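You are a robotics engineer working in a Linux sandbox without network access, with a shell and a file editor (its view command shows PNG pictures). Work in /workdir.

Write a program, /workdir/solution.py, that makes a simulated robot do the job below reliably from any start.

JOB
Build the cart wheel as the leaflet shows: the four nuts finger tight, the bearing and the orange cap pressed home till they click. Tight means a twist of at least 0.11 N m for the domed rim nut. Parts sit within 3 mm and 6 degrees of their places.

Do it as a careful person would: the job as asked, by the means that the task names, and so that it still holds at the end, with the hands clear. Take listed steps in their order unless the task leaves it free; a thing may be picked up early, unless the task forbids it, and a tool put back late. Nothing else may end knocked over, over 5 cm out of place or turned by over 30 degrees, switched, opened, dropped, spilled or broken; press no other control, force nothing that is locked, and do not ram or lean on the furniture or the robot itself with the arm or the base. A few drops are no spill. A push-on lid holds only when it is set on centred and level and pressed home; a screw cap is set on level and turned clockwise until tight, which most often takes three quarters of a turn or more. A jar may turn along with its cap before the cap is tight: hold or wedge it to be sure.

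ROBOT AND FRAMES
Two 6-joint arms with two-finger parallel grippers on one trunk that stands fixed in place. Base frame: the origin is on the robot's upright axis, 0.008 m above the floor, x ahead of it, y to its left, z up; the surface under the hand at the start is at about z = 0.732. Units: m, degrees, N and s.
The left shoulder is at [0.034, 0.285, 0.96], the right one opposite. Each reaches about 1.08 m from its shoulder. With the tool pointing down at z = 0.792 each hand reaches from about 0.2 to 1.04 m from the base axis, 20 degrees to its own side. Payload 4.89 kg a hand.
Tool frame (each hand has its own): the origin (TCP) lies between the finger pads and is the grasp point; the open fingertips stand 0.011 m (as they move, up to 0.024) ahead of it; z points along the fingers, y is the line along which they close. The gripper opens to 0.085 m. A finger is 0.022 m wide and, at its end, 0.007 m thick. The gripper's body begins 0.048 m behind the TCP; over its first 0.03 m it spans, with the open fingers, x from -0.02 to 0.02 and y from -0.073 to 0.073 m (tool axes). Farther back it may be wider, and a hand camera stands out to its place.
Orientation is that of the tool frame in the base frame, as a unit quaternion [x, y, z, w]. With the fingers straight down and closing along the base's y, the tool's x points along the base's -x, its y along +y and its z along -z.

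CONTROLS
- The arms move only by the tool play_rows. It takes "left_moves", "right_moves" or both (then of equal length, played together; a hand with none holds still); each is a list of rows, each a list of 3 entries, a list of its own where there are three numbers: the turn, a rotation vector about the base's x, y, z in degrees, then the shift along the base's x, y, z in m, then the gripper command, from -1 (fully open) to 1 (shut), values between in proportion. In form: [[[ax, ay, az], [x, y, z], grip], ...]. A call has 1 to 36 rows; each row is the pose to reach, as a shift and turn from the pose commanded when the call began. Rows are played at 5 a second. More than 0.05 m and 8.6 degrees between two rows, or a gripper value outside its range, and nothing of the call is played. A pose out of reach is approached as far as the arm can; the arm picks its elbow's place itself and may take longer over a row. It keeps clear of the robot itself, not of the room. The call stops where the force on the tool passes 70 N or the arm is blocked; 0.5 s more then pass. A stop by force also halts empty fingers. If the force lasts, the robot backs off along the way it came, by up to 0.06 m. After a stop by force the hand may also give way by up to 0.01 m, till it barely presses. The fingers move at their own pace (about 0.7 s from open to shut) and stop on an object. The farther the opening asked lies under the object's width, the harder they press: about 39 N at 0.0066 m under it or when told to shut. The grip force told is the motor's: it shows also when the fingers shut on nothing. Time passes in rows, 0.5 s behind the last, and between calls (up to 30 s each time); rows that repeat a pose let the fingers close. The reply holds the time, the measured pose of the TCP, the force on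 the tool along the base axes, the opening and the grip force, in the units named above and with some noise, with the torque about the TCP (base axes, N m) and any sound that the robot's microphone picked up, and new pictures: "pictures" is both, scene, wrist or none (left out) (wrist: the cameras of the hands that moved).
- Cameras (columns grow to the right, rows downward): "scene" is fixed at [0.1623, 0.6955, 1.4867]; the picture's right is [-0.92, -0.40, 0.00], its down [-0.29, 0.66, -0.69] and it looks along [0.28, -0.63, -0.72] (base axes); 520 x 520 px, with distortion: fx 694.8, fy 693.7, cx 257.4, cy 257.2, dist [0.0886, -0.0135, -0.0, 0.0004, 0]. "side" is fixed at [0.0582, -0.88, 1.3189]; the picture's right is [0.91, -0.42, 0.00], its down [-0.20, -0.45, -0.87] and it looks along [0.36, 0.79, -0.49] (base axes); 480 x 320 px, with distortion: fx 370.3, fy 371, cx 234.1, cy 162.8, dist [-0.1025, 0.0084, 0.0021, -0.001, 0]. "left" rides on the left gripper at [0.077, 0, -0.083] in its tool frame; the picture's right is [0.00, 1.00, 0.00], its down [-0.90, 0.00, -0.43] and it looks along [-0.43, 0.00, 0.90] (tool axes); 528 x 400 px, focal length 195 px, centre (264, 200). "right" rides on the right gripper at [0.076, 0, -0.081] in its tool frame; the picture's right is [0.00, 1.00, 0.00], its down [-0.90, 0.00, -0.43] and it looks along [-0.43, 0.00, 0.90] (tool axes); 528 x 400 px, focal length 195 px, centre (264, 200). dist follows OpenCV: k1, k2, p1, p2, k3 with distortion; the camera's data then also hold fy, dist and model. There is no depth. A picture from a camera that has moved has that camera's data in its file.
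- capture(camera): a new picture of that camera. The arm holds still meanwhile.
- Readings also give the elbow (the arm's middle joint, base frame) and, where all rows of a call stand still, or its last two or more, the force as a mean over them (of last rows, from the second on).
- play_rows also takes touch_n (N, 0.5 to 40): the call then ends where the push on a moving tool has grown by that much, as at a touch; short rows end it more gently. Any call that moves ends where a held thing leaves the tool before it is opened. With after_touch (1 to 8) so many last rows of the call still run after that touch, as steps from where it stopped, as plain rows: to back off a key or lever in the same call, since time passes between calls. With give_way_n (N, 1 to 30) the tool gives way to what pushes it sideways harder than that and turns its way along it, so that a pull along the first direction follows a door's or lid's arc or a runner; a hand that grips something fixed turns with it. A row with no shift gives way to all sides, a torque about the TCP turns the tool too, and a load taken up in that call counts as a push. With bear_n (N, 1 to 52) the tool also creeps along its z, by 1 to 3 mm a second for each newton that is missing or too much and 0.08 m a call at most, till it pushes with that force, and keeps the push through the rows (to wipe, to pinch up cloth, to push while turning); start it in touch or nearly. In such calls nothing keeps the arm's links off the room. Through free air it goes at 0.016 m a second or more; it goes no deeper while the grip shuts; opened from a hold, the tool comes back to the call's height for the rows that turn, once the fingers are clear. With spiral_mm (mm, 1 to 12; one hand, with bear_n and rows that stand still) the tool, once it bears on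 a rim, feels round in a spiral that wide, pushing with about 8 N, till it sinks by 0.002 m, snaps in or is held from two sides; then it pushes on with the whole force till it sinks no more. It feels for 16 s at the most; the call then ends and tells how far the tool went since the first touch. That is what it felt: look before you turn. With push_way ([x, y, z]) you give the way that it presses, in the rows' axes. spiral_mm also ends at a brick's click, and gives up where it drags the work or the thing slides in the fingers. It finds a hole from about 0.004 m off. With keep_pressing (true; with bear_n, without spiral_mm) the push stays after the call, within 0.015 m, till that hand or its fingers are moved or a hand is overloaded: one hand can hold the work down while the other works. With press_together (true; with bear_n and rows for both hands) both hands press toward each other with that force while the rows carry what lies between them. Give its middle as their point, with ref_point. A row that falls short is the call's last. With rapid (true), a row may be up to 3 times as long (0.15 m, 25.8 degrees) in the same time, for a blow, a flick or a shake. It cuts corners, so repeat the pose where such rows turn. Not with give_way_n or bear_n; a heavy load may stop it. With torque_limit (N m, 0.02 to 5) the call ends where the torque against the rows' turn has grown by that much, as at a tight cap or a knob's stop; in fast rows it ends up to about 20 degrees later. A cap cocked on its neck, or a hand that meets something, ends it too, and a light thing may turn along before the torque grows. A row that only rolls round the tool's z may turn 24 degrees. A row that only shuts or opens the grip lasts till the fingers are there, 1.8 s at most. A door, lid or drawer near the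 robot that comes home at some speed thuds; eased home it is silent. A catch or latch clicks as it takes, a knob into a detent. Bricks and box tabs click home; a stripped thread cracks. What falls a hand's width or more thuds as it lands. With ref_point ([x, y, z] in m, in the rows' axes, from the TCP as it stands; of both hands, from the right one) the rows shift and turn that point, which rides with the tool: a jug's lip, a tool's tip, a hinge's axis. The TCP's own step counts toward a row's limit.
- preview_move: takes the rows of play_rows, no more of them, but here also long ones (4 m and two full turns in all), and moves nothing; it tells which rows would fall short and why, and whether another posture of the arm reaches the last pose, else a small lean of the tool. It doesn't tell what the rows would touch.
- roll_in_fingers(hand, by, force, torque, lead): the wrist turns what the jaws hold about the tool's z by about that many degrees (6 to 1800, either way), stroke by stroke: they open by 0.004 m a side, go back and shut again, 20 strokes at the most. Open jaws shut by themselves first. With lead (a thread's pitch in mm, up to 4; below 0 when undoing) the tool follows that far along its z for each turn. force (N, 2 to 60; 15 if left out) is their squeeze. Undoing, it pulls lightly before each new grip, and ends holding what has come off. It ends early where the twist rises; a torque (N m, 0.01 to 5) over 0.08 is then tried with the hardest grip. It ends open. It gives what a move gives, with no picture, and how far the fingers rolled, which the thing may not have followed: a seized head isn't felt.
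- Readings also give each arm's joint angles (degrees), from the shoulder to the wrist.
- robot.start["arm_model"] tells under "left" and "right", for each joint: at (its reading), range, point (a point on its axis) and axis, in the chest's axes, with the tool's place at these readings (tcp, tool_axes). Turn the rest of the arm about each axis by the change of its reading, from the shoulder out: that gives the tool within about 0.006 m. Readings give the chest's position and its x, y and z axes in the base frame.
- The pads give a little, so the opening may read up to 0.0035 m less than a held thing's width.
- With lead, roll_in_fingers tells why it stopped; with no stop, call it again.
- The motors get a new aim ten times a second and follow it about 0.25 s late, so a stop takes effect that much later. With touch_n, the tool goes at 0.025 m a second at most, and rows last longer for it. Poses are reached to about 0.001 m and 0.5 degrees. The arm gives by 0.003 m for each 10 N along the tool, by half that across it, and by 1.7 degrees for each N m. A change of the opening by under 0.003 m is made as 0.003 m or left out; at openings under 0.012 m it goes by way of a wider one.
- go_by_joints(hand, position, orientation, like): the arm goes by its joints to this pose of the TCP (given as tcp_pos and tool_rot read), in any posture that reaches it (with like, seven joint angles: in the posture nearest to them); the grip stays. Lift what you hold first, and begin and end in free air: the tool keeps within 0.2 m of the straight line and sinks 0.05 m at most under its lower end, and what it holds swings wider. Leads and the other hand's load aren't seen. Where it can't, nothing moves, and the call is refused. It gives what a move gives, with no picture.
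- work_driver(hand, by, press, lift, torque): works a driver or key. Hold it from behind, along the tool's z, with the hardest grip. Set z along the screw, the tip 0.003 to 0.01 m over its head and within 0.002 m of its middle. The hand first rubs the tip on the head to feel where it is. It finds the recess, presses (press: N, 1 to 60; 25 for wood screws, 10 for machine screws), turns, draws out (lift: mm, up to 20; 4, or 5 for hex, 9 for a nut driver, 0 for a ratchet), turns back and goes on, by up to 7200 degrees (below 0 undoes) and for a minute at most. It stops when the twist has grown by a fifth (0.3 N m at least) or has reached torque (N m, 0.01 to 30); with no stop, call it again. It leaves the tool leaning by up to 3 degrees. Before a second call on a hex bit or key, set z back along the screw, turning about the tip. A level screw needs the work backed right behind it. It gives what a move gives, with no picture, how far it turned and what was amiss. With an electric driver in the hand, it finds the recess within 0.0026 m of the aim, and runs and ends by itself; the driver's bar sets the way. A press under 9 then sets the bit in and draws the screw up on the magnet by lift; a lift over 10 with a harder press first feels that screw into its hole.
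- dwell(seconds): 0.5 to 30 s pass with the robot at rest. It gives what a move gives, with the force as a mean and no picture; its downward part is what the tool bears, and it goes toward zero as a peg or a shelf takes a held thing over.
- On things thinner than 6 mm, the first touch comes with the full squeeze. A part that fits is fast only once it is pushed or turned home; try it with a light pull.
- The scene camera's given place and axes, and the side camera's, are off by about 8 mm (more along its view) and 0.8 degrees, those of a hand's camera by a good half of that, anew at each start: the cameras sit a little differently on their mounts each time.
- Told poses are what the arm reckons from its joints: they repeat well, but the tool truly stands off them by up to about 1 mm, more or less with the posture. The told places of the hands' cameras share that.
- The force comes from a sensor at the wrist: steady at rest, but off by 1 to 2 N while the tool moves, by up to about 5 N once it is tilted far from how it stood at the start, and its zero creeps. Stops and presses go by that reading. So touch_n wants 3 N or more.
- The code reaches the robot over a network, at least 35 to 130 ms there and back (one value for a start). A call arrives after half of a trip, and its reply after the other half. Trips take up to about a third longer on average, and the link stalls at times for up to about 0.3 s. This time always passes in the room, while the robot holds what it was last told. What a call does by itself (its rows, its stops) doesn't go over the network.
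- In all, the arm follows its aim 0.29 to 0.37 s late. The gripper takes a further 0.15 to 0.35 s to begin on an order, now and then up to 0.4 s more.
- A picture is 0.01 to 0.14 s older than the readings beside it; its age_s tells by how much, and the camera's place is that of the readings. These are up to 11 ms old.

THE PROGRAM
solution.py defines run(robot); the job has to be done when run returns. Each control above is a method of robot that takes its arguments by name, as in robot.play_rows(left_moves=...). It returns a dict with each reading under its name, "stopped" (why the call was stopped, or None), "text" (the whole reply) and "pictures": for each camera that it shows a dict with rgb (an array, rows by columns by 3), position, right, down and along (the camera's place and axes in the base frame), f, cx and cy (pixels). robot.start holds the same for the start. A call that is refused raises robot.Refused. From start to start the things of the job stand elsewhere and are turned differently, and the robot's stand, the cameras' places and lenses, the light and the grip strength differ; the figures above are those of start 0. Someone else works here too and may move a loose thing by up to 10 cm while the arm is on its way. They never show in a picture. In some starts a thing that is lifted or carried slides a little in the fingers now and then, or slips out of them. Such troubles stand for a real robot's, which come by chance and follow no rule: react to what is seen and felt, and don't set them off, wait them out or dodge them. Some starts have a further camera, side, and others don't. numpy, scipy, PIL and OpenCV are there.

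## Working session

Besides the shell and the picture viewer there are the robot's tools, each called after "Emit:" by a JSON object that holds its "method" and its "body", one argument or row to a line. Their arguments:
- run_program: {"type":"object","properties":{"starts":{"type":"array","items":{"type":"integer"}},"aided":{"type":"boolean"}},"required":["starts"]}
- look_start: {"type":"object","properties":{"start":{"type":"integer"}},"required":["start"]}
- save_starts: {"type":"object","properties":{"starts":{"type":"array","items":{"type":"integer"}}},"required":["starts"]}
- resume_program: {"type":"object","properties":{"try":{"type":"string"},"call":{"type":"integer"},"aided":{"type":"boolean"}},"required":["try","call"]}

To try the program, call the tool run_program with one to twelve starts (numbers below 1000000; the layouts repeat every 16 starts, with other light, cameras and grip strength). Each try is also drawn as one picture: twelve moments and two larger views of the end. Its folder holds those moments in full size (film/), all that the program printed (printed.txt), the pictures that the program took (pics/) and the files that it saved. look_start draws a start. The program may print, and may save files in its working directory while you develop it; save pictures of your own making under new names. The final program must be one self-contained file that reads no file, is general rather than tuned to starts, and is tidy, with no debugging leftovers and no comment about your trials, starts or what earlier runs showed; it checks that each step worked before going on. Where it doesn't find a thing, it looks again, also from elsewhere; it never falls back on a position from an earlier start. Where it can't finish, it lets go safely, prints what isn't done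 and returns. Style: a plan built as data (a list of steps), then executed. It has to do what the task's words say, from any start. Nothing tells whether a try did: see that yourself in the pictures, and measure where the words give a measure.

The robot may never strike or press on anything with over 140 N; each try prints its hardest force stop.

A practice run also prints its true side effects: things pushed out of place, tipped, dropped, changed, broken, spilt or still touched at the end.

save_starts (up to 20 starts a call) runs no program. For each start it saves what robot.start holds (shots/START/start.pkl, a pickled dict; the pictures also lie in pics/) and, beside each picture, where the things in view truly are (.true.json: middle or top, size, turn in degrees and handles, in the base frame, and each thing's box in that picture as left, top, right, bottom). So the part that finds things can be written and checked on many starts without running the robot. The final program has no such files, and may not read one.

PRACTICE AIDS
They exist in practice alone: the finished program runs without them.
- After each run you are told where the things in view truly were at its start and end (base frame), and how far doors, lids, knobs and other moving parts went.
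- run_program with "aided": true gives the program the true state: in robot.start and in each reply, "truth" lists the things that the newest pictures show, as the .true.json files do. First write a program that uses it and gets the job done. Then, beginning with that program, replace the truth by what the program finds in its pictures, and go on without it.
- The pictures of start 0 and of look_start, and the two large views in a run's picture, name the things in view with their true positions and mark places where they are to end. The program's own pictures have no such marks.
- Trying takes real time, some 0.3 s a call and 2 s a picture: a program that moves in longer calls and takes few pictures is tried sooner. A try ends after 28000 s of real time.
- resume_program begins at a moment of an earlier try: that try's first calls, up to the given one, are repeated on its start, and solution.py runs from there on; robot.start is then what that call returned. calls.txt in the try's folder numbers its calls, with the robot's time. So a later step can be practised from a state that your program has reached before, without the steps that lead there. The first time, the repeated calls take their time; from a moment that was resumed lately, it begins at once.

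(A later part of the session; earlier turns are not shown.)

```bash
cd /workdir; cat src/f_job.py
```

```text
@dataclass
class Grasp:
    """A pose of the hand on a part. A rough one serves only to bring the part to a better place."""
    part: Part
    place: np.ndarray
    axes: np.ndarray
    width: float
    opening: float
    shut: float
    tips: float
    rough: bool

    def carried(self):
        """The part's points in the tool frame."""
        return (self.part.points() - self.place) @ self.axes

    def pose_for(self, foot, turn):
        """The hand's pose that has the part's foot at this place, the part turned by this matrix."""
        return foot + turn @ (self.place - self.part.foot), turn @ self.axes

    def levelled(self, spin):
        return rotation(spin * Z) @ rotation(swing(self.part.axes[:, 2], Z))


FINGERS_DOWN = np.diag([1.0, -1.0, -1.0])
HIGH, CRUISE = 1.08, 0.052
STANDING_TILT, TIGHT = 66, 0.2
GENTLY = 2.3, 3.5  # N; a harder push on its edge tips a disc in the fingers
LEANS = 0, 6, -6, 12, -12, 20, -20, 30, -30, 45, -45, 55, -55

OVERVIEW = np.array([(0.52, -0.22), (0.72, -0.22), (0.8, -0.1), (0.69, 0.0), (0.52, 0.02)])

# The hand's roll, its lean and its place from the rim's foot, to have the rim all over the picture.
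RIM_VIEWS = ((-120, 0 * X, (0.03, 0, 0.1)), (-60, 0 * X, (0.05, 0.08, 0.11)), (0, 25 * X, (0, 0, 0.1)),
             (0, 0 * X, (0.11, 0, 0.16)), (0, -20 * Y, (0, 0, 0.1)), (60, 0 * X, (0.05, -0.08, 0.11)),
             (120, 0 * X, (0.03, 0, 0.1)))


class Job:
    """The steps of the job, and the looking and handling that they are made of."""

    def __init__(self, robot):
        self.arms = self.left, self.right = Arm(robot, "left"), Arm(robot, "right")
        self.fitter, self.busy, self.bench, self.last_laid = self.right, self.left, None, self.right.place
        self.phases, self.chance, self.setbacks = itertools.count(60, 45), np.random.default_rng(0), 0

    # Getting about

    def body(self, arm):
        points = hand_points(arm.width if arm.load else arm.opening)
        return np.vstack([points, arm.load.carried()]) if arm.load else points

    def clearing(self, arm, axes, cruise=CRUISE):
        """The TCP's height at which the hand and its load are this far over the board."""
        return self.bench.board[2] + cruise - (self.body(arm) @ axes[2]).min()

    def lifted(self, arm, place, axes, cruise=CRUISE):
        """The pose, raised till the hand and its load are clear of everything."""
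        over_things = self.bench.safe_height(self.body(arm), place, axes, self.bench.obstacles())
        return at_height(place, max(place[2], self.clearing(arm, axes, cruise), over_things)), axes

    def route(self, arm, place, axes, via=()):
        """The way up, over whatever lies between, and down to the pose."""
        step, turn = (0.035, 14) if arm.load else (0.05, 22)
        way = [arm.aim] + arm.through([*via, (place, axes)], step, turn)
        heights = np.array([self.lifted(arm, *pose, cruise=0 if arm.load else CRUISE)[0][2] for pose in way])
        index = np.arange(len(way))
        heights = (heights - 0.7 * step * abs(index - index[:, None])).max(1)
        heights = np.minimum(np.maximum.accumulate(heights), np.maximum.accumulate(heights[::-1])[::-1])
        way = [(at_height(p, z), a) for (p, a), z in zip(way, heights)]
        poses = arm.line(arm.aim, way[0], step, turn) + way[:1] if heights[0] > arm.aim[0][2] + 0.004 else []
        for start, end in zip(way, way[1:]):
            poses += arm.line(start, end, 1.5 * step, 25)
        if heights[-1] > place[2] + 1e-4:
            poses += way[-1:] + arm.line(way[-1], (place, axes), 0.025, turn)
        return poses

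    def travel(self, arm, place, axes, via=(), **options):
        """Go to the pose: fast down to the cruising height, then by feel, as something may have been put there."""
        self.make_way(arm)
        above = at_height(place, max(place[2], self.clearing(arm, axes)))
        arm.glide(self.route(arm, above, axes, via), **options)
        touched = above[2] > place[2] + 0.001 and arm.move(place, axes, step=0.005, touch_n=8)
        sags = arm.load and arm.load.part.kind is TYRE
        if touched and not sags:
            self.bench.blocked.append(place)
            arm.move(above)
            raise Trouble(f"something is in the {arm.side} hand's way")

    def withdraw(self, arm):
        """Take the hand up and to its own side."""
        arm.rise(max(0.01, HIGH - arm.aim[0][2]) if self.bench is None else 0.03, step=0.04)
        pose = np.array([0.5, 1.15 * arm.base[1], HIGH]), DOWN
        arm.glide(arm.line(arm.aim, pose, 0.05, 22) if self.bench is None else self.route(arm, *pose))

    def make_way(self, arm):
        """One arm at a time is over the bench."""
        if self.busy is not arm:
            self.withdraw(self.busy)
            self.busy = arm

    def owner(self, kind):
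        """The arm that fits this kind of part."""
        return self.left if kind is TYRE else self.fitter

    def arm_for(self, point, kind=None):
        """The part's own arm, unless the place is far from it and nearer to the other."""
        near = apart(point, self.owner(kind).base) < UPRIGHT_REACH
        return self.owner(kind) if near else min(self.arms, key=lambda arm: apart(point, arm.base))

    def cheapest(self, arm, options, purpose):
        """Of (cost, poses, choice), the cheapest choice within reach; after a setback, others get a turn."""
        self.make_way(arm)
        failed = []
        options = [option for option in options if option[0] < np.inf]
        options.sort(key=lambda option: option[0] + 15 * self.setbacks * self.chance.random())
        for _, poses, choice in options:
            wrist = poses[-1][0] - TOOL_LENGTH * poses[-1][1][:, 2]
            alike = sum(np.linalg.norm(wrist - other) < 0.02 for other in failed)
            if alike < 2 and all(arm.may_reach(*pose) for pose in poses):
                if arm.reaches(self.route(arm, *poses[0]) + poses[1:]):
                    return choice
                failed.append(wrist)
        raise Unreachable(f"the {arm.side} hand finds no way to {purpose}")

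    # Looking

    def view_poses(self, arm, point, height, spread):
        """Poses with the camera over a point: one straight above it, or three in a ring."""
        options, roll_now, facing = [], arm.roll(), arm.facing(point)
        ring = height * (Z - 0.09 * X) + spread * heading(next(self.phases) + np.array([0, 120, 240]))
        for roll, pitch in itertools.product((-160, *range(-135, 136, 45), 160), (0, 18, -18, -32, -45)):
            turn = rotation(pitch * heading(facing + 90)) @ rotation((facing + roll) * Z)
            axes, eyes = turn @ DOWN, point + ring @ turn.T
            wanted = [eye - axes @ CAMERA for eye in eyes[:3 if spread else 1]]
            poses = [self.lifted(arm, place, axes) for place in wanted]
            raised = max(pose[0][2] - place[2] for pose, place in zip(poses, wanted))
            options.append((raised * 4000 + abs(pitch) * 20 + abs(roll - roll_now) + abs(roll) / 2, poses, poses))
        return self.cheapest(arm, options, "look there")

    def views(self, point, height=0.14, spread=0.032, arm=None):
        arm, shots = arm or self.arm_for(point), []
        for pose in self.view_poses(arm, point, height, spread):
            self.travel(arm, *pose, pictures="wrist")
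            shots.append(arm.shot())
        return shots

    def enough(self, look):
        """The score from which a look is believed; fainter ones count after several failed tries."""
        return look.enough * (1 - 0.025 * max(0, self.setbacks - 1))

    def inspect(self, point, half=0.045):
        """Look closely at a place, and note the small parts that rest there."""
        bench, found = self.bench, []
        shots = self.views(at_height(point, bench.levels(point, 0.01)[0]))
        for level, look in [(level, look) for level in bench.levels(point, half) for look in bench.looks_on(level)]:
            for guess in spot(shots, look, at_height(point, level + 0.004), half):
                part = refine(shots, look, guess)
                rests = any(-0.005 - 0.0005 * self.setbacks < part.foot[2] - z < 0.015
                            for z in bench.levels(part.foot, 0.025))
                if part.score > self.enough(look) and rests and bench.may_hold(part):
                    found.append(replace(self.grounded(part), sure=True))
        before = [part for part in bench.small_parts() if abs(part.foot - point)[:2].max() < half - 0.008]
        found = distinct(found)
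        for part, old in itertools.product(found, bench.loose):
            if part.kind is old.kind and apart(part.foot, old.foot) < 0.012:
                before.append(old)
                if part.kind in (WASHER, NUT) and not any(one.lying or one.leans() for one in (part, old)):
                    part.axes, part.under = old.axes, old.under
        bench.loose = [part for part in bench.loose if part not in before] + found
        for part in found:
            if part.kind is WASHER and not part.leans():
                others = [peg for peg in bench.pegs if apart(peg, part.foot) > 0.009]
                bench.pegs = others + [part.foot - PEG_SEAT * Z] if bench.on_peg(part) else others
        return found

    def grounded(self, part):
        """The part set flat on the surface under it, unless it plainly leans."""
        levels = self.bench.levels(part.foot, 0.008)
        if part.kind is WASHER and self.bench.in_peg_row(part.foot, 0.006):
            levels.append(self.bench.board[2] + PEG_SEAT)
        level = min(levels, key=lambda z: abs(z - part.foot[2]))
        propped_up = part.foot[2] > level + (0.002 if part.leans() else 0.007)
        if propped_up if part.kind in BIG else part.leans():
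            return part
        return replace(part, foot=at_height(part.foot, level), axes=rotation(angle_of(part.axes[:, 0]) * Z))

    def survey(self, spots):
        """Look down on these places of the board's frame, and note what seems to lie there."""
        bench, found, shots = self.bench, [], []
        for point in (bench.on_board(x, y) for x, y in spots):
            with contextlib.suppress(Unreachable):
                shots += self.views(point, 0.22, 0)
                found += self.sightings(shots[-1], point - BOARD_THICKNESS / 2 * Z)
                if TYRE in bench.fitted and apart(point, bench.centre) < 0.2:
                    found += self.sightings(shots[-1], bench.centre + PLATE_TOP * Z)
        known = bench.small_parts()
        bench.loose += [part for part in distinct(found) if all(apart(part.foot, old.foot) > 0.02 for old in known)]
        return shots

    def sightings(self, shot, centre):
        """The small parts that one picture seems to show on or near the level through centre."""
        bench = self.bench
        for look in bench.looks_on(centre[2]):
            for part in spot([shot], look, centre, 0.15):
                pixel = shot.pixel(part.foot + look.height * Z)
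                level = bench.levels(part.foot, 1e-6)[0] + PEG_SEAT / 2 * (look.kind is WASHER)
                part.foot = shot.on_level(pixel, level + look.height) - look.height * Z
                plain = part.score > 0.9 * self.enough(look) and shot.shows(pixel, 12)
                if plain and abs(level - centre[2]) < 0.02 and bench.may_hold(part):
                    yield part

    def seek(self, wanted, near, sweeps):
        """The nearest small part that is wanted, as it rests now, or None. Each sweep widens the search."""
        for spots in ([], *sweeps):
            self.survey(spots)
            for guess in self.guesses(lambda part: wanted(part) or spots in SWEEPS and not part.sure,
                                      lambda part: apart(part.foot, near) - wanted(part)):
                with contextlib.suppress(Unreachable):
                    found = list(filter(wanted, self.inspect(guess.foot)))
                    if found:
                        return min(found, key=lambda part: apart(part.foot, guess.foot))
                if wanted(guess):
                    self.survey([self.bench.in_board(guess.foot)[:2]])
        return None

    def guesses(self, worth_a_look, order):
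        """The noted small parts, place by place, including those that get noted meanwhile."""
        tried = []
        for _ in range(30):
            parts = [part for part in self.bench.small_parts()
                     if worth_a_look(part) and all(apart(part.foot, place) > 0.012 for place in tried)]
            if parts:
                tried.append(min(parts, key=order).foot)
                yield min(parts, key=order)

    def find(self, kind, near):
        part = self.seek(lambda part: part.kind is kind, near, ([tuple(self.bench.in_board(near)[:2])], *SWEEPS))
        if part is None:
            raise Trouble(f"no {kind.name} is to be seen")
        return part

    def find_big(self, kind):
        """The tyre or the plate as it rests now: where it was last, or else as seen from high over the board."""
        bench, side = self.bench, 0.3 if kind is TYRE else -0.3
        known = [part for part in bench.loose if part.kind is kind]
        wide = [(bench.on_board(0.03, y), 0.38) for y in (side, 0, -side)]
        for guess, height in [(part.foot, None) for part in known] + wide:
            with contextlib.suppress(Unreachable):
                part = self.close_in(kind, guess, height)
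                if part:
                    bench.loose = [other for other in bench.loose if other not in known] + [part]
                    return part
        raise Trouble(f"the {kind.name} is not to be seen")

    def close_in(self, kind, guess, height):
        """Follow up a sighting of a big part till the camera is right over it; None if nothing is there."""
        bench = self.bench
        for _ in range(4):
            point = at_height(guess, bench.board[2])
            shots = self.views(point, height or 2.5 * kind.radius, 0.03, self.arm_for(point, kind))
            part = fit_round(shots, kind, bench.stances(kind, guess))
            if part.score < (0.2 if height else 0.35) or bench.in_wheel(part):
                break
            if part.score > 0.55 and apart(part.foot, guess) < 0.025 and not height:
                if kind is PLATE:
                    part.axes = part.axes @ rotation(best_turn(shots, lambda turn, _: hole_outline(part, turn)) * Z)
                return self.grounded(part)
            guess, height = part.foot, None
        return None

    def calibrate(self, arm):
        """Where the rim stands for this arm, how its camera truly sits, and what colour it sees in the board."""
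        shots, centre = [], self.bench.centre
        for roll, lean, shift in RIM_VIEWS:
            options = []
            for away in (0, 12, 24):
                turn = rotation((arm.facing(centre) + roll) * Z)
                axes = rotation(away * heading(arm.facing(centre) - 90)) @ turn @ rotation(lean) @ DOWN
                place = self.lifted(arm, centre + turn @ shift, axes)[0] + 0.012 * Z
< truncated lines 283-595 >
... on a point of the wheel."""
        arm = self.fitter
        arm.opening = opening
        place = point + fingertip(opening) * Z
        outward = angle_of(point - self.bench.centre) if opening else self.bench.stud_turn + 45
        turns = [rotation((outward + turn) * Z) @ DOWN for turn in range(0, 360, 180 if opening else 90)]
        axes = min(turns, key=lambda axes: abs(arm.lean_and_roll(place, axes)[1]))
        self.travel(arm, place + hover * Z, axes)
        arm.lower(place, axes, 0.008, force)
        return arm.place[2] - fingertip(opening)

    def press_home(self, kind):
        """Press on the part in the hub till it clicks, and check that it is down."""
        arm, point = self.fitter, self.bench.centre + TOPS[kind] * Z
        height = self.feel_height(point + 0.003 * Z)
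        if abs(height - point[2] - 0.001) > 0.003:
            self.take_back(kind, height)
        for force in (20, 35, 50):
            arm.play([arm.aim] * 8, bear_n=force)
            clicked = any(word in arm.reply["text"] for word in ("snap", "click"))
            if clicked:
                break
        height = arm.place[2] - fingertip(0)
        arm.move(arm.place + 0.02 * Z, step=0.008)
        if height > point[2] + (0.002 if clicked else 0.0004):
            raise Trouble(f"the {kind.name} did not click home")

    def take_back(self, kind, top):
        """Take out a part that sits askew in the hub, to put it in anew."""
        self.bench.fitted.remove(kind)
        self.take(self.fitter, Part(kind, at_height(self.bench.centre, top - kind.height), np.eye(3)))
        raise Trouble(f"the {kind.name} does not sit square in its seat")

    # Steps

    def find_rim(self):
        """Spot the rim from high up, choose the arm that reaches all its studs, and measure it with that arm."""
        arm, shots, self.bench = self.right, [], None
        self.make_way(arm)
        arm.opening = FULL_OPENING
        arm.rise(max(0.01, HIGH - arm.aim[0][2]), step=0.04)
        for x, y in OVERVIEW + self.chance.uniform(-0.04, 0.04, OVERVIEW.shape) * bool(self.setbacks):
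            arm.glide(arm.line(arm.aim, (np.array([x, y, HIGH - 0.02]), DOWN), 0.05, 22), pictures="wrist")
            shots.append(arm.shot())
        space = grid(np.array([0.63, 0, 0.752]), (0.32, 0.34, 0.025), (0.005, 0.005, 0.008))
        self.bench = Bench(best_place(shots, RIM_OUTLINE, space, 2)[0])
        near = apart(self.bench.centre, arm.base) + STUD_CIRCLE < UPRIGHT_REACH
        arm = self.fitter = arm if near else min(self.arms, key=lambda arm: apart(self.bench.centre, arm.base))
        centre, shots = self.calibrate(arm)
        bench = self.bench = Bench(centre)
        bench.stud_turn = best_turn(shots, lambda turn, shot: stud_outline(centre, turn, shot))
        quarters = bench.stud_turn - 45 + np.array([-90, 0, 90])
        bench.align(shots, quarters[heading(quarters) @ centre > 0])
        between = bench.on_board(0, np.copysign(STUD_CIRCLE, arm.base[1]), DRUM_TOP)
        centre[2] = self.feel_height(between) - DRUM_TOP
        arm.rise(0.03)

    def calibrate_helper(self):
        arm = self.left if self.fitter is self.right else self.right
        arm.offset = self.calibrate(arm)[0] - self.bench.centre

    def find_small_parts(self):
        bench = self.bench
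        bench.align(self.survey(SWEEPS[0]), [angle_of(bench.board_axes[:, 0])])
        washers = [part for part in bench.loose if part.kind is WASHER and bench.in_peg_row(part.foot, 0.015)]
        for washer in washers:
            washer.foot[2], washer.axes = bench.board[2] + PEG_SEAT, bench.board_axes
        bench.pegs = [at_height(washer.foot, bench.board[2]) for washer in washers]

    def clear_tyre_seat(self):
        """Move aside what the tyre would cover, so that it can be taken later."""
        bench = self.bench
        for kind in BIG if self.setbacks else ():
            self.find_big(kind)
        for peg in sorted(bench.pegs, key=lambda peg: peg[1]):
            self.inspect(peg)
        for _ in range(20):
            part = self.seek(bench.in_tyres_way, self.busy.place, [ROUND_THE_RIM])
            if part is None:
                return
            if self.take(self.busy, part):
                self.inspect(self.park(self.busy))
        raise Trouble("parts are still in the tyre's way")

    def fit_tyre(self):
        bench, arm = self.bench, self.left
        if TYRE not in bench.fitted:
            self.fetch(TYRE)
            arm.rise(0.03, step=0.006)
            pose = self.offer(arm, bench.centre + arm.offset + DRUM_TOP * Z,
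                              cost=lambda place, axes: 300 * apart(place, arm.base) + self.off_gap(axes))
            if self.insert(arm, *pose, TYRE.tips - 0.003, 0.008, spiral=6) < 0.008:
                raise Trouble("the tyre does not go over the rim")
            arm.let_go(0.062)
            bench.fitted.append(TYRE)
            arm.rise(0.04)
        top = bench.centre + DRUM_TOP * Z
        sides = top + 0.1 * heading(self.fitter.facing(top) + np.array([-95, 95]))
        if max([self.feel_height(side, 12, 0.05) for side in sides]) > top[2] + 0.003:
            raise Trouble("the tyre is not down on the rim")

    def fit_plate(self):
        bench, arm = self.bench, self.fitter
        if PLATE in bench.fitted:
            return
        plate = self.find_big(PLATE) if self.setbacks else None
        if plate and bench.raised(plate):
            if not self.take(self.busy, plate):
                raise Trouble("the face plate still lies on the wheel")
            self.park(self.busy)
        self.measure_studs()
        grasp = self.fetch(PLATE)
        spin = wrap(bench.stud_turn - angle_of(grasp.levelled(0) @ grasp.part.axes[:, 0]), 90)
        pose = self.offer(arm, bench.centre + HUB_TOP * Z, spin + np.array([-180, -90, 0, 90]))
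        depth = HUB_TOP - DRUM_TOP
        if self.insert(arm, *pose, depth, depth - 0.006) < depth - 0.006:
            raise Trouble("the face plate does not go over the studs")
        arm.let_go(PLATE.opening)
        bench.fitted.append(PLATE)
        arm.rise(0.04)

    def fit_washer(self, stud):
        bench, arm = self.bench, self.fitter
        seat = bench.stud(stud) + PLATE_TOP * Z
        if not (self.setbacks and self.washers_on(seat)):
            self.fetch(WASHER)
            pose = self.offer(arm, bench.stud(stud) + STUD_TOP * Z, cost=self.across_radius)
            depth = pose[0][2] - fingertip(0.021) - seat[2]
            if self.insert(arm, *pose, depth - 0.005, depth - 0.004, forces=GENTLY) < depth - 0.004:
                raise Trouble("the washer does not go over the stud")
            arm.let_go(0.032)
            arm.rise(0.02)
        count = self.washers_on(seat)
        if count > 1 and self.take(arm, Part(WASHER, seat, np.eye(3), under=Part(WASHER, seat, np.eye(3)))):
            self.park(arm)
        if count != 1:
            raise Trouble(f"the stud seems to have {count} washers on it")
        bench.on_studs[stud].append(WASHER)

    def washers_on(self, seat):
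        """How many washers are on a stud: the camera tells whether there is one, the fingers feel how high they lie."""
        if self.ring_score(seat + (WASHER.height + 0.001) * Z, WASHER.radius, 0.002) < 0.4:
            return 0
        top = self.feel_height(seat + WASHER.height * Z, opening=0.014)
        if top < seat[2] + 1.25 * WASHER.height:
            return 1
        plate = self.feel_height(self.bench.centre + rotation(45 * Z) @ (seat - self.bench.centre))
        return 2 if top > plate + 1.5 * WASHER.height else 1

    def fit_nut(self, stud):
        arm, point = self.fitter, self.bench.stud(stud)
        nut = self.nut_on(point) if self.setbacks else None
        self.screw_down(arm, self.close_on(arm, nut) if nut else self.start_nut(point))
        nut = self.nut_on(point)
        if nut and nut.foot[2] > point[2] + PLATE_TOP + WASHER.height + 0.002:
            grasp = self.close_on(arm, nut)
            arm.unscrew()
            arm.load = grasp if arm.width < 0.016 else None
            raise Trouble("the nut jammed on its way down")
        if not nut:
            raise Trouble("the nut is not on its stud")
        self.bench.on_studs[stud].append(NUT)

    def nut_on(self, stud):
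        """The nut on a stud as a touch finds it, if there is one."""
        top = self.feel_height(stud + (STUD_TOP + 0.007) * Z, hover=0.02)
        return Part(NUT, at_height(stud, top - NUT.height), np.eye(3)) if top > stud[2] + STUD_TOP + 0.003 else None

    def start_nut(self, stud):
        """Set a nut on its stud, with the wrist wound back for a long first stroke."""
        arm = self.fitter
        grasp = self.fetch(NUT)
        pose = self.offer(arm, stud + STUD_TOP * Z, range(-180, 180, 5),
                          cost=lambda *pose: 10 * abs(arm.lean_and_roll(*pose)[1] - 155))
        if not 0.0008 < self.insert(arm, *pose, 0.007, 0.009, spiral=2, forces=[6]) < 0.009:
            raise Trouble("the nut does not find its stud")
        arm.load = None
        return grasp

    def screw_down(self, arm, grasp):
        """Turn the nut in long strokes, gripping anew across its flats, till it is tight."""
        lowest = self.bench.centre[2] + PLATE_TOP + WASHER.height + NUT.tips + fingertip(grasp.width)
        for _ in range(10):
            if not arm.holds(grasp):
                raise Trouble("the nut has left its stud")
            if arm.twist(max(3, arm.roll() + 145), torque_limit=0.1):
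                while arm.torque[2] < TIGHT and arm.roll() > -165:
                    arm.twist(3)
            tight, on_corners = arm.torque[2] >= TIGHT, arm.width > NUT_CORNERS
            arm.grip(0.022)
            if tight:
                return arm.rise(0.03)
            if arm.aim[0][2] < lowest:
                arm.rise(lowest - arm.aim[0][2])
            arm.twist(30 * on_corners - 60 * int((165 - arm.roll()) / 60))
            arm.grip(NUT.shut)
        raise Trouble("the nut does not come tight")

    def set_in_hub(self, kind, depth):
        bench, arm = self.bench, self.fitter
        if kind in bench.fitted:
            return
        if not (self.setbacks and self.fell_into_seat(kind)):
            self.fetch(kind)
            pose = self.offer(arm, bench.centre + HUB_TOP * Z, cost=lambda place, axes: self.off_gap(axes))
            if self.insert(arm, *pose, depth, depth - 0.0018, forces=GENTLY) < depth - 0.0025:
                raise Trouble(f"the {kind.name} does not go into its seat")
            arm.let_go(kind.opening)
        bench.loose = [part for part in bench.loose if part.kind is not kind]
        bench.fitted.append(kind)
        arm.rise(0.025)

    def fell_into_seat(self, kind):
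        """Whether a part is in the hub already; of the tube, only the bore shows there."""
        centre = self.bench.centre
        if kind is TUBE:
            return self.ring_score(centre + TOPS[TUBE] * Z, TUBE_BORE, 0.001) > 0.68
        return any(part.kind is kind and apart(part.foot, centre) < 0.003 for part in self.inspect(centre))

    def ring_score(self, middle, radius, play):
        """How plainly a level circle shows about here."""
        places = grid(middle, (play, play, play / 2), 0.0005)
        return best_place(self.views(middle, arm=self.fitter), rings((radius, 0)), places, 1)[1]

    def fit_tube(self):
        self.set_in_hub(TUBE, TUBE.tips)

    def fit_bearing(self):
        self.set_in_hub(BEARING, BEARING.tips)
        self.press_home(BEARING)

    def fit_cap(self):
        self.set_in_hub(CAP, 0.004)
        self.press_home(CAP)

    def hands_clear(self):
        self.withdraw(self.busy)

    def recover(self):
        """After a step has failed: lay aside what is still held, and note where something has fallen."""
        for arm in self.arms:
            if arm.load and arm.holds(arm.load):
                arm.rise(0.02, step=0.005)
                self.last_laid = self.park(arm)
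            elif arm.load:
                part, foot = arm.load.part, arm.lost_at + arm.axes @ arm.load.carried().mean(0)
                self.last_laid = at_height(foot, self.bench.levels(foot, 1e-6)[0])
                self.bench.loose.append(Part(part.kind, self.last_laid, rotation(self.chance.uniform(0, 360) * Z)))
                arm.let_go(part.kind.opening)
                arm.rise(0.02)
            elif arm.opening <= WASHER.shut and arm.width > arm.opening + 0.001:
                arm.grip(arm.width + 0.008)
        if self.setbacks and self.bench and PLATE in self.bench.fitted:
            self.measure_wheel()

    def give_up(self):
        """Set down what is held where it is, and take the hands away."""
        for arm in self.arms:
            with contextlib.suppress(Trouble):
                if arm.load:
                    arm.move(at_height(arm.aim[0], self.bench.board[2]), step=0.004, touch_n=6)
            with contextlib.suppress(Trouble):
                arm.let_go(arm.width + 0.01)
                self.withdraw(arm)


ROUND_THE_RIM = [(0.05, 0.07), (-0.13, 0.07), (-0.13, -0.14), (0.04, -0.15)]
SWEEPS = (
    [*ROUND_THE_RIM, (0.09, -0.44), (-0.11, -0.48), (-0.12, -0.31)],
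    [(x, y) for x, ys in ((-0.17, (0.2, 0, -0.2, -0.4, -0.6)), (0, (-0.58, -0.38, -0.2, 0, 0.2)),
                          (0.15, (0.15, -0.05, -0.25)), (0.2, (-0.42, -0.6))) for y in ys],
    [(-0.17, 0.38), (0, 0.36), (0.13, 0.34), (0.1, 0.52), (-0.1, 0.54)],
)

PLAN = [
    ("find the rim", Job.find_rim),
    ("measure the rim with the other hand", Job.calibrate_helper),
    ("find the tyre", Job.find_big, TYRE),
    ("find the face plate", Job.find_big, PLATE),
    ("find the small parts", Job.find_small_parts),
    ("make room for the tyre", Job.clear_tyre_seat),
    ("put the tyre on the rim", Job.fit_tyre),
    ("put on the face plate", Job.fit_plate),
    ("measure the studs", Job.measure_studs),
    *[(f"put on washer {k + 1}", Job.fit_washer, k) for k in range(4)],
    ("measure the studs", Job.measure_studs),
    *[(f"screw on nut {n + 1}", Job.fit_nut, k) for n, k in enumerate((0, 2, 1, 3))],
    ("measure the hub", Job.measure_wheel),
    ("put in the spacer tube", Job.fit_tube),
    ("press in the bearing", Job.fit_bearing),
    ("press on the cap", Job.fit_cap),
    ("take the hands clear", Job.hands_clear),
]
TRIES = 8


def carry_out(job, action, *arguments):
    """Try a step till it works; tells whether it did."""
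    for job.setbacks in range(TRIES):
        try:
            job.recover()
            action(job, *arguments)
            return True
        except Trouble as trouble:
            print(trouble)
    return False


def run(robot):
    job = Job(robot)
    for index, (_, *step) in enumerate(PLAN):
        if not carry_out(job, *step):
            job.give_up()
            print("Not done:", "; ".join(name for name, *_ in PLAN[index:]))
            return
    print("The wheel is built.")
```

```bash
cd /workdir; sed -n 283,600p src/f_job.py
```

```text
                options.append((away, [(place, axes)], (place, axes)))
            with contextlib.suppress(Unreachable):
                self.travel(arm, *self.cheapest(arm, options, "look at the rim"), pictures="wrist")
                shots.append(arm.shot())
        if len(shots) < 4:
            raise Trouble("the rim can't be seen from enough sides")
        centre, arm.mount = fit_mount(shots, centre)
        arm.wood = median_colour(shots, centre + rings((0.11, 0), (0.14, 0))[0])
        return centre, shots

    def measure_wheel(self):
        """Look at the wheel again, as it has some play on the board and the board may have moved."""
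        bench = self.bench
        edge = rings((PLATE.radius, PLATE_TOP), count=90) if PLATE in bench.fitted else DRUM_OUTLINE
        for _ in range(3):
            before = bench.centre
            shots = self.views(before + PLATE_TOP * Z, 0.17, 0.04, self.fitter)
            centre, score = best_place(shots, edge, grid(before, (0.07, 0.07, 0), 0.0014), 1.5)
            if score > 0.45:
                bench.follow(fit_outline(shots, lambda x, _: placed(edge, x, np.eye(3)), centre))
                if apart(bench.centre, before) < 0.015:
                    return shots
        raise Trouble("the wheel is not where it was")

    def measure_studs(self):
        bench, shots = self.bench, self.measure_wheel()
        turn = best_turn(shots, lambda turn, shot: stud_outline(bench.centre, turn, shot))
        bench.stud_turn += wrap(turn - bench.stud_turn, 90)

    # Handling

    def grip_frame(self, arm, part):
        """The place and axes from which grips on a part are laid out, and the fingertips' height over that place."""
        bench, kind, foot = self.bench, part.kind, part.foot
        if kind is WASHER:
            by_corners = part.under or bench.on_peg(part) and bench.in_tyres_way(part)
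            tips = -0.003 if bench.on_peg(part) or part.leans() else 0.0008 if part.under else kind.tips
            return foot, part.axes @ rotation(0 * Z if by_corners else WASHER_FLAT * Z), tips
        if kind in (PLATE, BEARING, CAP) and apart(foot, arm.base) > UPRIGHT_REACH + 0.08 and not part.leans():
            # At full stretch the hand can only point straight away from the shoulder.
            outward = angle_of(foot - arm.base) - 3 * np.sign(arm.base[1])
            return foot, rotation(outward * Z), kind.tips if kind is PLATE else 0.0025
        return foot, part.axes, 0.0005 if part.lying else kind.tips

    def grasps(self, arm, part):
        """The ways to grip a part, each with its cost."""
        kind, (foot, frame, tips) = part.kind, self.grip_frame(arm, part)
        flat_washer = kind is WASHER and not (part.under or part.leans() or self.bench.on_peg(part))
        for turn, lean in itertools.product(range(0, 360, 15), LEANS):
            width, shut, rough, cost = 2 * kind.radius, kind.shut, part.leans(), abs(lean) * 4
            corner = PAD_HALF * np.sin(np.radians(lean))
            shift = np.array([-0.7 * corner, 0, tips + abs(corner)])
            if part.lying:
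                along, across = abs(heading(turn))[1::-1]
                width = kind.height * along + 2.2 * kind.radius * across
                rough = turn != 0 or lean not in ((0, 6) if kind is NUT else (6, 12))
                cost = cost + 3 * abs(wrap(turn, 90)) if rough else 12 - lean
                shift[0] = shift[0] if rough else kind.height / 2 - min(PAD_HALF, 0.26 * kind.height)
            elif kind is TYRE:
                width, shift[1] = TYRE.radius - TYRE_BORE, (TYRE.radius + TYRE_BORE) / 2
            elif kind is PLATE:
                width, rough = 2 * COLLAR_RADIUS, rough or lean != 0
            elif kind is WASHER and rough:
                shift = tips * Z
            elif flat_washer:
                # Only the pads' corners get low enough on a washer that lies flat.
                if turn % 45 or abs(lean) < 20:
                    continue
                shut, rough, cost = WASHER_PINCH, True, 2 * abs(45 - abs(lean))
                shift[0] = -np.sign(lean) * PAD_HALF * np.cos(np.radians(lean))
            else:
                rough = rough or lean != 0 or turn % {WASHER: 45, NUT: 60}.get(kind, 15) != 0
            opening = kind.opening + part.lying * (width - 2 * kind.radius)
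            axes = frame @ rotation(turn * Z) @ rotation(lean * Y) @ FINGERS_DOWN
            for aside in (0, -0.004, 0.004, -0.008, 0.008) if rough and not flat_washer else (0,):
                place = foot + frame @ rotation(turn * Z) @ (shift + aside * X) - fingertip(width) * axes[:, 2]
                yield (cost + 400 * rough + 1e6 * aside ** 2 + 1000 * abs(axes[2, 1]),
                       Grasp(part, place, axes, width, opening, shut, tips, rough))

    def choose_grasp(self, arm, part):
        options, blocks, roll_now = [], self.bench.obstacles(but=part), arm.roll()
        for cost, grasp in self.grasps(arm, part):
            room = self.bench.room(grasp.place + hand_points(grasp.opening, grasp.width) @ grasp.axes.T, blocks)
            if room > 0.001:
                roll = arm.lean_and_roll(grasp.place, grasp.axes)[1]
                cost += 1e4 * max(0, 0.008 - room) + 0.05 * abs(roll - roll_now) + 0.05 * abs(roll)
                options.append((cost, [(grasp.place + 0.06 * Z, grasp.axes), (grasp.place, grasp.axes)], grasp))
        return self.cheapest(arm, options, f"grip the {part.kind.name}")

    def close_on(self, arm, part):
        """Bring the fingers round a part and shut them; low grips take their height from a touch of the ground."""
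        grasp = self.choose_grasp(arm, part)
        low = abs(grasp.tips) < 0.0025 and not part.under
        hover = part.points()[:, 2].max() - part.foot[2] - grasp.tips + 0.014
        arm.opening = grasp.opening
        self.travel(arm, grasp.place + hover * Z, grasp.axes)
        if arm.lower(grasp.place - low * grasp.tips * Z, grasp.axes, 0.004 * low):
            if arm.place[2] > grasp.place[2] + 0.002:
                arm.rise(hover)
                raise Unreachable(f"the fingers met something on their way to the {part.kind.name}")
            arm.rise(grasp.tips if low else 0.001)
        grasp.place = grasp.place + (arm.place - grasp.place) @ grasp.axes[:, 0] * grasp.axes[:, 0] * [1, 1, 0]
        arm.grip(grasp.shut)
        return grasp

    def slide(self, arm, part):
        """Slide a part under a light press of the fingertips: toward the arm if it is far off, else into the open."""
        bench, points, options = self.bench, part.points(), []
        blocks = bench.obstacles(but=part)
        if apart(part.foot, arm.base) > UPRIGHT_REACH:
            back = angle_of(arm.base - part.foot)
            way = 0.05 * heading(back)
        else:
            back = angle_of(part.foot - bench.centre)
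            way = max(0.016 * heading(np.arange(0, 360, 15)),
                      key=lambda way: sum(bench.room(points + k * way, blocks) for k in (0.25, 0.5, 1)))
        for turn, lean, ahead in itertools.product(range(0, 360, 15), (0, 15, 30, 45, 55), (0, 0.4, 0.65, 0.85)):
            axes = rotation(lean * heading(back + 90)) @ rotation((back + turn) * Z) @ DOWN
            hand = hand_points(0) @ axes.T
            touch = at_height(part.foot, points[:, 2].max()) + ahead * part.kind.radius * unit(way)
            place = touch - hand[hand[:, 2] < hand[:, 2].min() + 0.0005].mean(0)
            room = min(bench.room(place + k * way + hand, blocks) for k in (0, 0.5, 1))
            if room > 0:
                poses = [(place + 0.02 * Z, axes), (place - 0.004 * Z, axes)]
                options.append((lean + 50 * ahead - 1e4 * min(room, 0.005), poses, (place, axes)))
        place, axes = self.cheapest(arm, options, f"get at the {part.kind.name}")
        arm.opening = 0
        self.travel(arm, place + 0.02 * Z, axes)
        if arm.lower(place, axes, min(0.012, part.kind.height) + 0.001):
            pressed = arm.aim[0] - 0.0018 * Z
            arm.move(pressed)
            arm.move(pressed + way, step=0.002, touch_n=10)
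        arm.rise(0.02)
        part.foot = part.foot + way

    def draw_out(self, arm, plate):
        """Draw the gripped plate along the board till its edge is no longer under the tyre."""
        outward = (plate.foot - self.bench.centre) * [1, 1, 0]
        missing = TYRE.radius + PLATE.radius + 0.015 - np.linalg.norm(outward)
        if missing > 0:
            arm.move(arm.aim[0] + missing * unit(outward), step=0.003)

    def take(self, arm, part):
        """Grip a part and lift it; tells whether the fingers got it."""
        try:
            grasp = self.close_on(arm, part)
        except Unreachable:
            if not (part.kind is WASHER or self.setbacks % 2 and part.kind is not TYRE):
                raise
            self.slide(arm, part)
            return False
        if arm.holds(grasp):
            if grasp.rough and part.kind is NUT:
                arm.grip(arm.width - 0.003)
            if part.kind is PLATE and not self.bench.raised(part):
                self.draw_out(arm, part)
            arm.rise(0.009, step=0.0015 if part.kind is TYRE else 0.004)
        if arm.holds(grasp):
            arm.load = grasp
            self.bench.loose = [other for other in [*self.bench.loose, part.under] if other not in (part, None)]
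        else:
            arm.grip(grasp.opening)
            arm.rise(0.02)
            part.axes, part.under = rotation(10 * (part.kind is WASHER) * Z) @ part.axes, None
        return arm.load is grasp

    def put_down(self, arm, turns, lying):
        """Set the held part on a free place of the board, turned by one of the given matrices."""
        bench, grasp = self.bench, arm.load
        kind, blocks, options = grasp.part.kind, bench.obstacles(), []
        release = min(FULL_OPENING, arm.width + 0.011)
        hand = hand_points(release, arm.width)
        size = max(kind.radius, kind.height / 2)
        places = [bench.on_board(x, y) for x, y, _ in grid(0, (*(BOARD_HALF - size - 0.02), 0), 0.03)]

        def drawback(place):
            crowded = max(0, 0.05 + size - bench.room(place[None], blocks)) + bench.was_blocked(place, 0.14)
            near_wheel = max(0, 0.17 + size - apart(place, bench.centre))
            near_base = max(0, 0.42 - apart(place, arm.base))
            far_off = max(0, *(apart(place, one.base) - UPRIGHT_REACH + 0.03 for one in (arm, self.owner(kind))))
            return 3000 * crowded + 1e4 * (near_wheel + far_off) + 500 * near_base + 200 * apart(place, arm.place)

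        for place in sorted(places, key=drawback)[:16]:
            for cost, turn in turns(place):
                tcp, axes = grasp.pose_for(np.zeros(3), turn)
                load = tcp + grasp.carried() @ axes.T
                lowest = min(load[:, 2].min(), (tcp + hand @ axes.T)[:, 2].min())
                tcp += place - at_height(load.mean(0), lowest)
                room = bench.room(tcp + hand @ axes.T, blocks)
                if room > 0.003:
                    cost += drawback(place) + 3000 * max(0, 0.02 - room) + 0.1 * np.linalg.norm(rotvec(turn))
                    level = rotation(-arm.lean_and_roll(tcp, axes)[0]) @ axes
                    poses = [(tcp + 0.04 * Z, level), (tcp + 0.04 * Z, axes), (tcp, axes)]
                    options.append((cost, poses, (place, turn, poses)))
        place, turn, (above, _, (tcp, axes)) = self.cheapest(arm, options, f"set the {kind.name} down")
        self.travel(arm, tcp + 0.012 * Z, axes, [above])
        arm.lower(tcp, axes, 0.008, force=3)
        resting = turn @ grasp.part.axes if lying == grasp.part.lying else rotation(
            (angle_of(axes[:, 1]) + 90 + 30 * (arm.width > NUT_CORNERS)) * Z)
        arm.let_go(release)
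        bench.loose.append(Part(kind, place, resting, lying))
        arm.rise(0.02)
        return place

    def hang_up(self, arm):
        """Put the held washer on an outer peg, its corners over the flats of one that hangs there already."""
        bench, grasp, choices = self.bench, arm.load, []
        for peg in bench.pegs:
            under = next((part for part in bench.loose if apart(peg, part.foot) < 0.025), None)
            washer = Part(WASHER, peg + PEG_SEAT * Z, np.eye(3), under=under)
            has_room = under is None or bench.on_peg(under) and not under.under
            if has_room and not (bench.in_tyres_way(washer) or bench.was_blocked(peg, 0.02)):
                choices.append(washer)
        if not choices:
            return None
        washer = min(choices, key=lambda washer: apart(washer.foot, arm.place) + bool(washer.under))
        spins = np.arange(-180, 180, 45.0)
        if washer.under:
            spins += wrap(angle_of(washer.under.axes[:, 0]) + WASHER_FLAT - angle_of(grasp.part.axes[:, 0]), 45)
        hand, blocks = hand_points(WASHER.opening + 0.003, arm.width), bench.obstacles(but=washer.under or washer)

        def crowding(place, axes):
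            room = bench.room(place + hand @ axes.T, blocks)
            return -1e4 * min(0.008, room) if room > 0 else np.inf

        try:
            place, axes = self.offer(arm, washer.foot + 0.004 * Z, spins, crowding)
        except Unreachable:
            return None
        arm.lower(place, axes, 0.001, force=3)
        arm.let_go(WASHER.opening)
        washer.axes = axes @ grasp.axes.T @ grasp.part.axes
        bench.loose = [part for part in bench.loose if part is not washer.under] + [washer]
        arm.rise(0.02)
        return washer.foot

    def park(self, arm):
        """Lay the held part aside where the fingers can get round it."""
        grasp = arm.load

        def turns(place):
            for turn in map(grasp.levelled, range(-180, 180, 30)):
                awkward = abs(wrap(angle_of(-turn @ grasp.part.axes[:, 0]) - arm.facing(place))) > 125
                yield 200 * (grasp.part.lying and awkward), turn

        place = self.hang_up(arm) if grasp.part.kind is WASHER else None
        return self.put_down(arm, turns, grasp.part.lying) if place is None else place

    def stand_up(self, arm):
        """Tip the hand over, so that the part which lay along its x is set on its foot."""
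        grasp = arm.load

        def turns(place):
            for aside in range(30, 151, 20):
                yaw = rotation((arm.facing(place) - np.sign(arm.base[1]) * aside) * Z)
                yield abs(aside - 90) / 2, yaw @ rotation(-STANDING_TILT * Y) @ FINGERS_DOWN @ grasp.axes.T

        return self.put_down(arm, turns, False)

    def fetch(self, kind):
        """Get a part of this kind upright into its own hand, after laying or standing it in the open if need be."""
        near = self.last_laid if self.setbacks else self.fitter.place
        for _ in range(12):
            part = self.find_big(kind) if kind in BIG else self.find(kind, near)
            arm = self.busy
            if not self.take(arm, part):
                near = part.foot
            elif part.lying and not arm.load.rough and arm is self.owner(kind):
                near = self.stand_up(arm)
            elif arm.load.rough or arm is not self.owner(kind):
                near = self.park(arm)
            else:
                return arm.load
        raise Trouble(f"the {kind.name} does not come upright into the hand")

    def offer(self, arm, foot, spins=range(-180, 180, 15), cost=lambda place, axes: 0):
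        """Bring the held part level over its seat, its foot a little above this place."""
        grasp, options = arm.load, []
        for spin in spins:
            pose = grasp.pose_for(foot, grasp.levelled(spin))
            options.append((cost(*pose) + 0.1 * abs(spin), [(pose[0] + 0.03 * Z, pose[1]), pose], pose))
        place, axes = self.cheapest(arm, options, f"bring the {grasp.part.kind.name} to its seat")
        self.travel(arm, place + 0.008 * Z, axes, self.round_hub(arm, place))
        return place, axes

    def across_radius(self, place, axes):
        """Zero where the fingers close along the wheel's round."""
        return 100 * abs(axes[:, 1] @ unit((place - self.bench.centre) * [1, 1, 0]))

    def off_gap(self, axes):
        """By how many degrees the fingers' line is off a gap between the studs."""
        return abs(wrap(angle_of(axes[:, 1]) - self.bench.stud_turn - 45, 90))

    def round_hub(self, arm, place):
        """A station that keeps a small part from passing over the open hub."""
        along = unit((place - arm.place) * [1, 1, 0])
        aside = np.cross(Z, along)
        to_hub = self.bench.centre - place
        if arm.load.part.kind not in (WASHER, NUT) or to_hub @ along > 0 or abs(to_hub @ aside) > 0.04:
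            return []
        return [(at_height(self.bench.centre - np.copysign(0.065, to_hub @ aside) * aside, place[2]), arm.aim[1])]

    def insert(self, arm, place, axes, depth, enough, spiral=3, forces=(6, 6)):
        """Lower the held part by up to depth below place, feeling for the way in; tells how far it went."""
        if not arm.lower(place, axes, force=3):
            arm.lower(place - depth * Z, axes, 0.003, force=3)
        for force in forces:
            if place[2] - arm.place[2] < enough:
                arm.feel_round(spiral, force)
        return place[2] - arm.place[2]

    def feel_height(self, point, force=4, hover=0.015, opening=0.0):
        """The height at which the fingertips touch, coming down on a point of the wheel."""
        arm = self.fitter
        arm.opening = opening
        place = point + fingertip(opening) * Z
        outward = angle_of(point - self.bench.centre) if opening else self.bench.stud_turn + 45
        turns = [rotation((outward + turn) * Z) @ DOWN for turn in range(0, 360, 180 if opening else 90)]
```

```bash
cd /workdir; cat src/d_arm.py; sed -n 222,275p runs/065_start5003/calls.txt | cut -c1-220
```

```text
class Trouble(Exception):
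    """Something did not work out; the step may be tried again."""


class Unreachable(Trouble):
    """The hand has no room or reach for a move."""


FULL_OPENING, PAD_HALF = 0.085, 0.011
GIVE = 0.00045  # m for each N along the tool
ARM_LENGTH, WRIST_ASIDE, WRIST_LENGTH, TOOL_LENGTH = 0.818, 0.134, 0.1, 0.242
UPRIGHT_REACH = 0.92
CAMERA = np.array([0.076, 0.0, -0.082])


def fingertip(opening):
    """How far the fingertips stand ahead of the TCP."""
    return np.sqrt(0.0575 ** 2 - (opening / 2 - 0.0055) ** 2) - 0.033


@functools.lru_cache(None)
def hand_points(opening, shut_to=None):
    """Points on the outside of the hand (tool frame), with the room its fingers sweep as they shut."""
    half, inner = opening / 2, (shut_to or opening) / 2
    end = fingertip(2 * inner)
    # Slices across the hand: x from and to, y from and to on either side, z, the spacing of the points.
    fingers = [(-PAD_HALF, PAD_HALF, inner, half + 0.007 + 0.22 * back, end - back, 0.004)
               for back in (0, 0.006, 0.012, 0.018)]
    body = [(-0.014, 0.014, half, half + 0.018, end - 0.035, 0.008),
            (-0.02, 0.02, half, half + 0.031, end - 0.052, 0.015),
            (-0.02, 0.02, 0, 0.063 + 0.12 * opening, -0.05, 0.015),
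            (-0.04, 0.1, 0, 0.036, -0.074, 0.015),
            (-0.054, -0.04, 0, 0.025, -0.088, 0.015),
            (-0.06, 0.06, 0.06, 0.06, -0.2, 0.015)]
    return np.array([(x, side * y, z) for x0, x1, y0, y1, z, gap in fingers + body for side in (-1, 1)
                     for x in np.linspace(x0, x1, int((x1 - x0) / gap) + 2)
                     for y in np.linspace(y0, y1, int((y1 - y0) / gap) + 2)])


class Arm:
    """One arm, moved through poses that are given in the base frame as (place, axes)."""

    def __init__(self, robot, side):
        self.robot, self.side = robot, side
        self.base = np.add(robot.start["arm_model"][side]["point"][0], robot.start["chest position"])
        self.mount, self.offset, self.wood, self.load = np.zeros(6), np.zeros(3), None, None
        self.read(robot.start)
        self.aim, self.opening, self.lost_at = (self.place, self.axes), min(self.width, FULL_OPENING), self.place

    def read(self, reply):
        self.reply = reply
        self.place, self.force, self.torque = (
            np.array(reply[f"{self.side}_{name}"]) for name in ("tcp_pos", "wrist_force", "wrist_torque"))
        self.width = reply[f"{self.side}_grip_width"]
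        self.axes = Rotation.from_quat(reply[f"{self.side}_tool_rot"]).as_matrix()

    def facing(self, place, axes=DOWN):
        """Heading of the arm's plane with the tool at this pose."""
        wrist = place - TOOL_LENGTH * axes[:, 2]
        offset = np.degrees(np.arcsin(min(1, WRIST_ASIDE / apart(wrist, self.base))))
        return angle_of(wrist - self.base) + np.sign(self.base[1]) * offset

    def may_reach(self, place, axes):
        """Whether a pose is within the arm's length and the wrist's range."""
        across = heading(self.facing(place, axes) + 90)
        span = place - TOOL_LENGTH * axes[:, 2] - WRIST_LENGTH * unit(np.cross(axes[:, 2], across)) - self.base
        return np.linalg.norm(np.cross(span, across)) < ARM_LENGTH and abs(self.lean_and_roll(place, axes)[1]) < 170

    def lean_and_roll(self, place, axes):
        """The tool's lean from straight down, and its roll from the middle of the wrist's range."""
        lean = swing(-Z, axes[:, 2])
        return lean, wrap(angle_of(-rotation(-lean) @ axes[:, 0]) - self.facing(place, axes))

    def roll(self):
        return self.lean_and_roll(*self.aim)[1]

    def line(self, start, end, step, turn):
        """Poses from start to end that keep the wrist's roll inside its range."""
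        (lean0, roll0), (lean1, roll1) = self.lean_and_roll(*start), self.lean_and_roll(*end)
        yaw0, yaw1 = roll0 + self.facing(*start), roll1 + self.facing(*end)
        count = int(max(np.linalg.norm(end[0] - start[0]) / step,
                        (np.linalg.norm(lean1 - lean0) + abs(yaw1 - yaw0)) / turn)) + 1
        return [(start[0] + k * (end[0] - start[0]),
                 rotation(lean0 + k * (lean1 - lean0)) @ rotation((yaw0 + k * (yaw1 - yaw0)) * Z) @ DOWN)
                for k in np.arange(1, count + 1) / count]

    def through(self, stations, step, turn):
        """Poses from the present aim through all the stations."""
        return [pose for leg in zip([self.aim] + stations, stations) for pose in self.line(*leg, step, turn)]

    def rows(self, poses):
        grip = float(np.clip(1 - 2 * self.opening / FULL_OPENING, -1, 1))
        rows, last = [], np.zeros(3)
        for place, axes in poses:
            turn = rotvec(axes @ self.aim[1].T)
            last = min(turn, turn - 360 * unit(turn), key=lambda turn: np.linalg.norm(turn - last))
            rows.append([last.tolist(), (place - self.aim[0]).tolist(), grip])
        return {f"{self.side}_moves": rows}

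    def reaches(self, poses):
        way = self.through(poses, 0.06, 12)
        way = way[::-(len(way) // 36 + 1)][::-1]
        try:
            return "every row is in reach" in self.robot.preview_move(**self.rows(way))["text"]
        except self.robot.Refused:
            return False

    def call(self, control, **arguments):
        try:
            self.read(control(**arguments))
        except self.robot.Refused as refusal:
            raise Trouble(f"a move was refused: {refusal}")

    def play(self, poses, **options):
        """Go through the poses; tells whether the touch or twist that was asked for stopped the hand."""
        while poses:
            batch, poses = poses[:36], poses[36:]
            self.call(self.robot.play_rows, **self.rows(batch), **options)
            stopped = self.reply["stopped"]
            pushed_to = self.place if stopped else self.place - GIVE * self.force[2] * Z, self.axes
            amiss = 0 if batch[-1] is self.aim else np.linalg.norm(pushed_to[0] - batch[-1][0])
            short = amiss > 0.012 or "out of reach" in self.reply["text"]
            self.aim = pushed_to if stopped or short or "bear_n" in options else batch[-1]
            if self.load and not self.holds(self.load):
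                self.lost_at = batch[max(0, self.reached(batch) - 2)][0]
                raise Trouble(f"the {self.load.part.kind.name} slipped out of the fingers")
            if stopped and "left the tool" in stopped:
                poses = self.resumed(batch) + poses
            elif stopped and options.keys() & {"touch_n", "torque_limit", "bear_n"}:
                return True
            elif stopped or short and "bear_n" not in options:
                raise Trouble(stopped or f"the {self.side} hand fell short of its aim")
        return False

    def reached(self, poses):
        """At which of the poses a move has ended."""
        return int(np.argmin([np.linalg.norm(place - self.place) + np.linalg.norm(axes - self.axes) / 10
                              for place, axes in poses]))

    def resumed(self, poses):
        """The rest of a move that was cut short because the fingers came off something they had touched."""
        rest = poses[self.reached(poses):]
        return self.line(self.aim, rest[0], 0.02, 8) + rest[1:]

    def glide(self, poses, **options):
        """Go through free air and come to rest; the next move makes up for what is then amiss."""
        self.play(poses + poses[-1:] * 3, rapid=True, **options)
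        self.aim = self.place, self.axes

    def move(self, place, axes=None, step=0.02, turn=8, **options):
        return self.play(self.line(self.aim, (place, self.aim[1] if axes is None else axes), step, turn), **options)

    def rise(self, by, step=0.02):
        self.move(self.aim[0] + by * Z, step=step)

    def lower(self, place, axes, beyond=0.004, force=4):
        """Go down to place, and slowly a little beyond, until the tool touches; tells whether it did."""
        near, poses = self.aim, []
        if near[0][2] > place[2] + 0.003:
            near = place + 0.002 * Z, axes
            poses = self.line(self.aim, near, 0.004, 4)
        return self.play(poses + self.line(near, (place - beyond * Z, axes), 0.0015, 4), touch_n=force)

    def feel_round(self, millimetres, force):
        self.play([self.aim] * 4, bear_n=force, spiral_mm=millimetres)

    def grip(self, opening):
        self.opening = opening
        self.play([self.aim])

    def holds(self, grasp):
        least, most = grasp.part.kind.widths
        return least < self.width < most and self.opening < max(least, self.width - 0.0012)

    def let_go(self, opening):
        self.load = None
        self.grip(opening)

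    def twist(self, degrees, **options):
        """Turn the hand clockwise, following a thread down, or back at the same height."""
        count = int(abs(degrees) / 24) + 1
        feed = THREAD_PITCH * max(0, degrees) / 360 * Z
        return self.play([(self.aim[0] - k * feed, rotation(-k * degrees * Z) @ self.aim[1])
                          for k in np.arange(1, count + 1) / count], rapid=True, **options)

    def unscrew(self):
        self.call(self.robot.roll_in_fingers, hand=self.side, by=-1800, force=40, torque=1, lead=-1000 * THREAD_PITCH)
        self.aim = self.place, self.axes

    def shot(self):
        """The hand camera's picture from the last move."""
        return Shot(self.reply["pictures"][self.side], self.mount, self.wood)
222 358.3 s play_rows
223 359.6 s preview_move
224 363.1 s play_rows
225 365.0 s play_rows
226 367.1 s play_rows
227 368.4 s play_rows
228 369.7 s play_rows
229 369.7 s preview_move
230 373.6 s play_rows
231 375.8 s play_rows
232 393.1 s play_rows
233 394.6 s play_rows
234 395.6 s play_rows
235 395.8 s preview_move
236 397.9 s play_rows
237 399.6 s play_rows
238 401.3 s play_rows
239 403.5 s play_rows
240 405.7 s play_rows
241 405.9 s preview_move
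242 408.6 s play_rows
243 410.3 s play_rows
244 412.0 s play_rows
245 413.3 s preview_move
246 415.4 s play_rows
247 417.3 s play_rows
248 419.4 s play_rows
249 420.7 s play_rows
250 422.0 s play_rows
251 422.0 s preview_move
252 425.1 s play_rows
253 427.2 s play_rows
254 428.5 s play_rows
255 429.8 s play_rows
256 430.9 s play_rows
257 431.1 s preview_move
258 433.0 s play_rows
259 434.7 s play_rows
260 436.4 s play_rows
261 439.7 s play_rows
262 442.0 s play_rows
263 442.2 s preview_move
264 444.7 s play_rows
265 446.4 s play_rows
266 448.1 s play_rows
267 449.4 s preview_move
268 451.6 s play_rows
269 453.5 s play_rows
270 455.6 s play_rows
271 456.7 s play_rows
272 458.0 s play_rows
273 458.1 s preview_move
274 461.7 s play_rows
275 463.6 s play_rows
```

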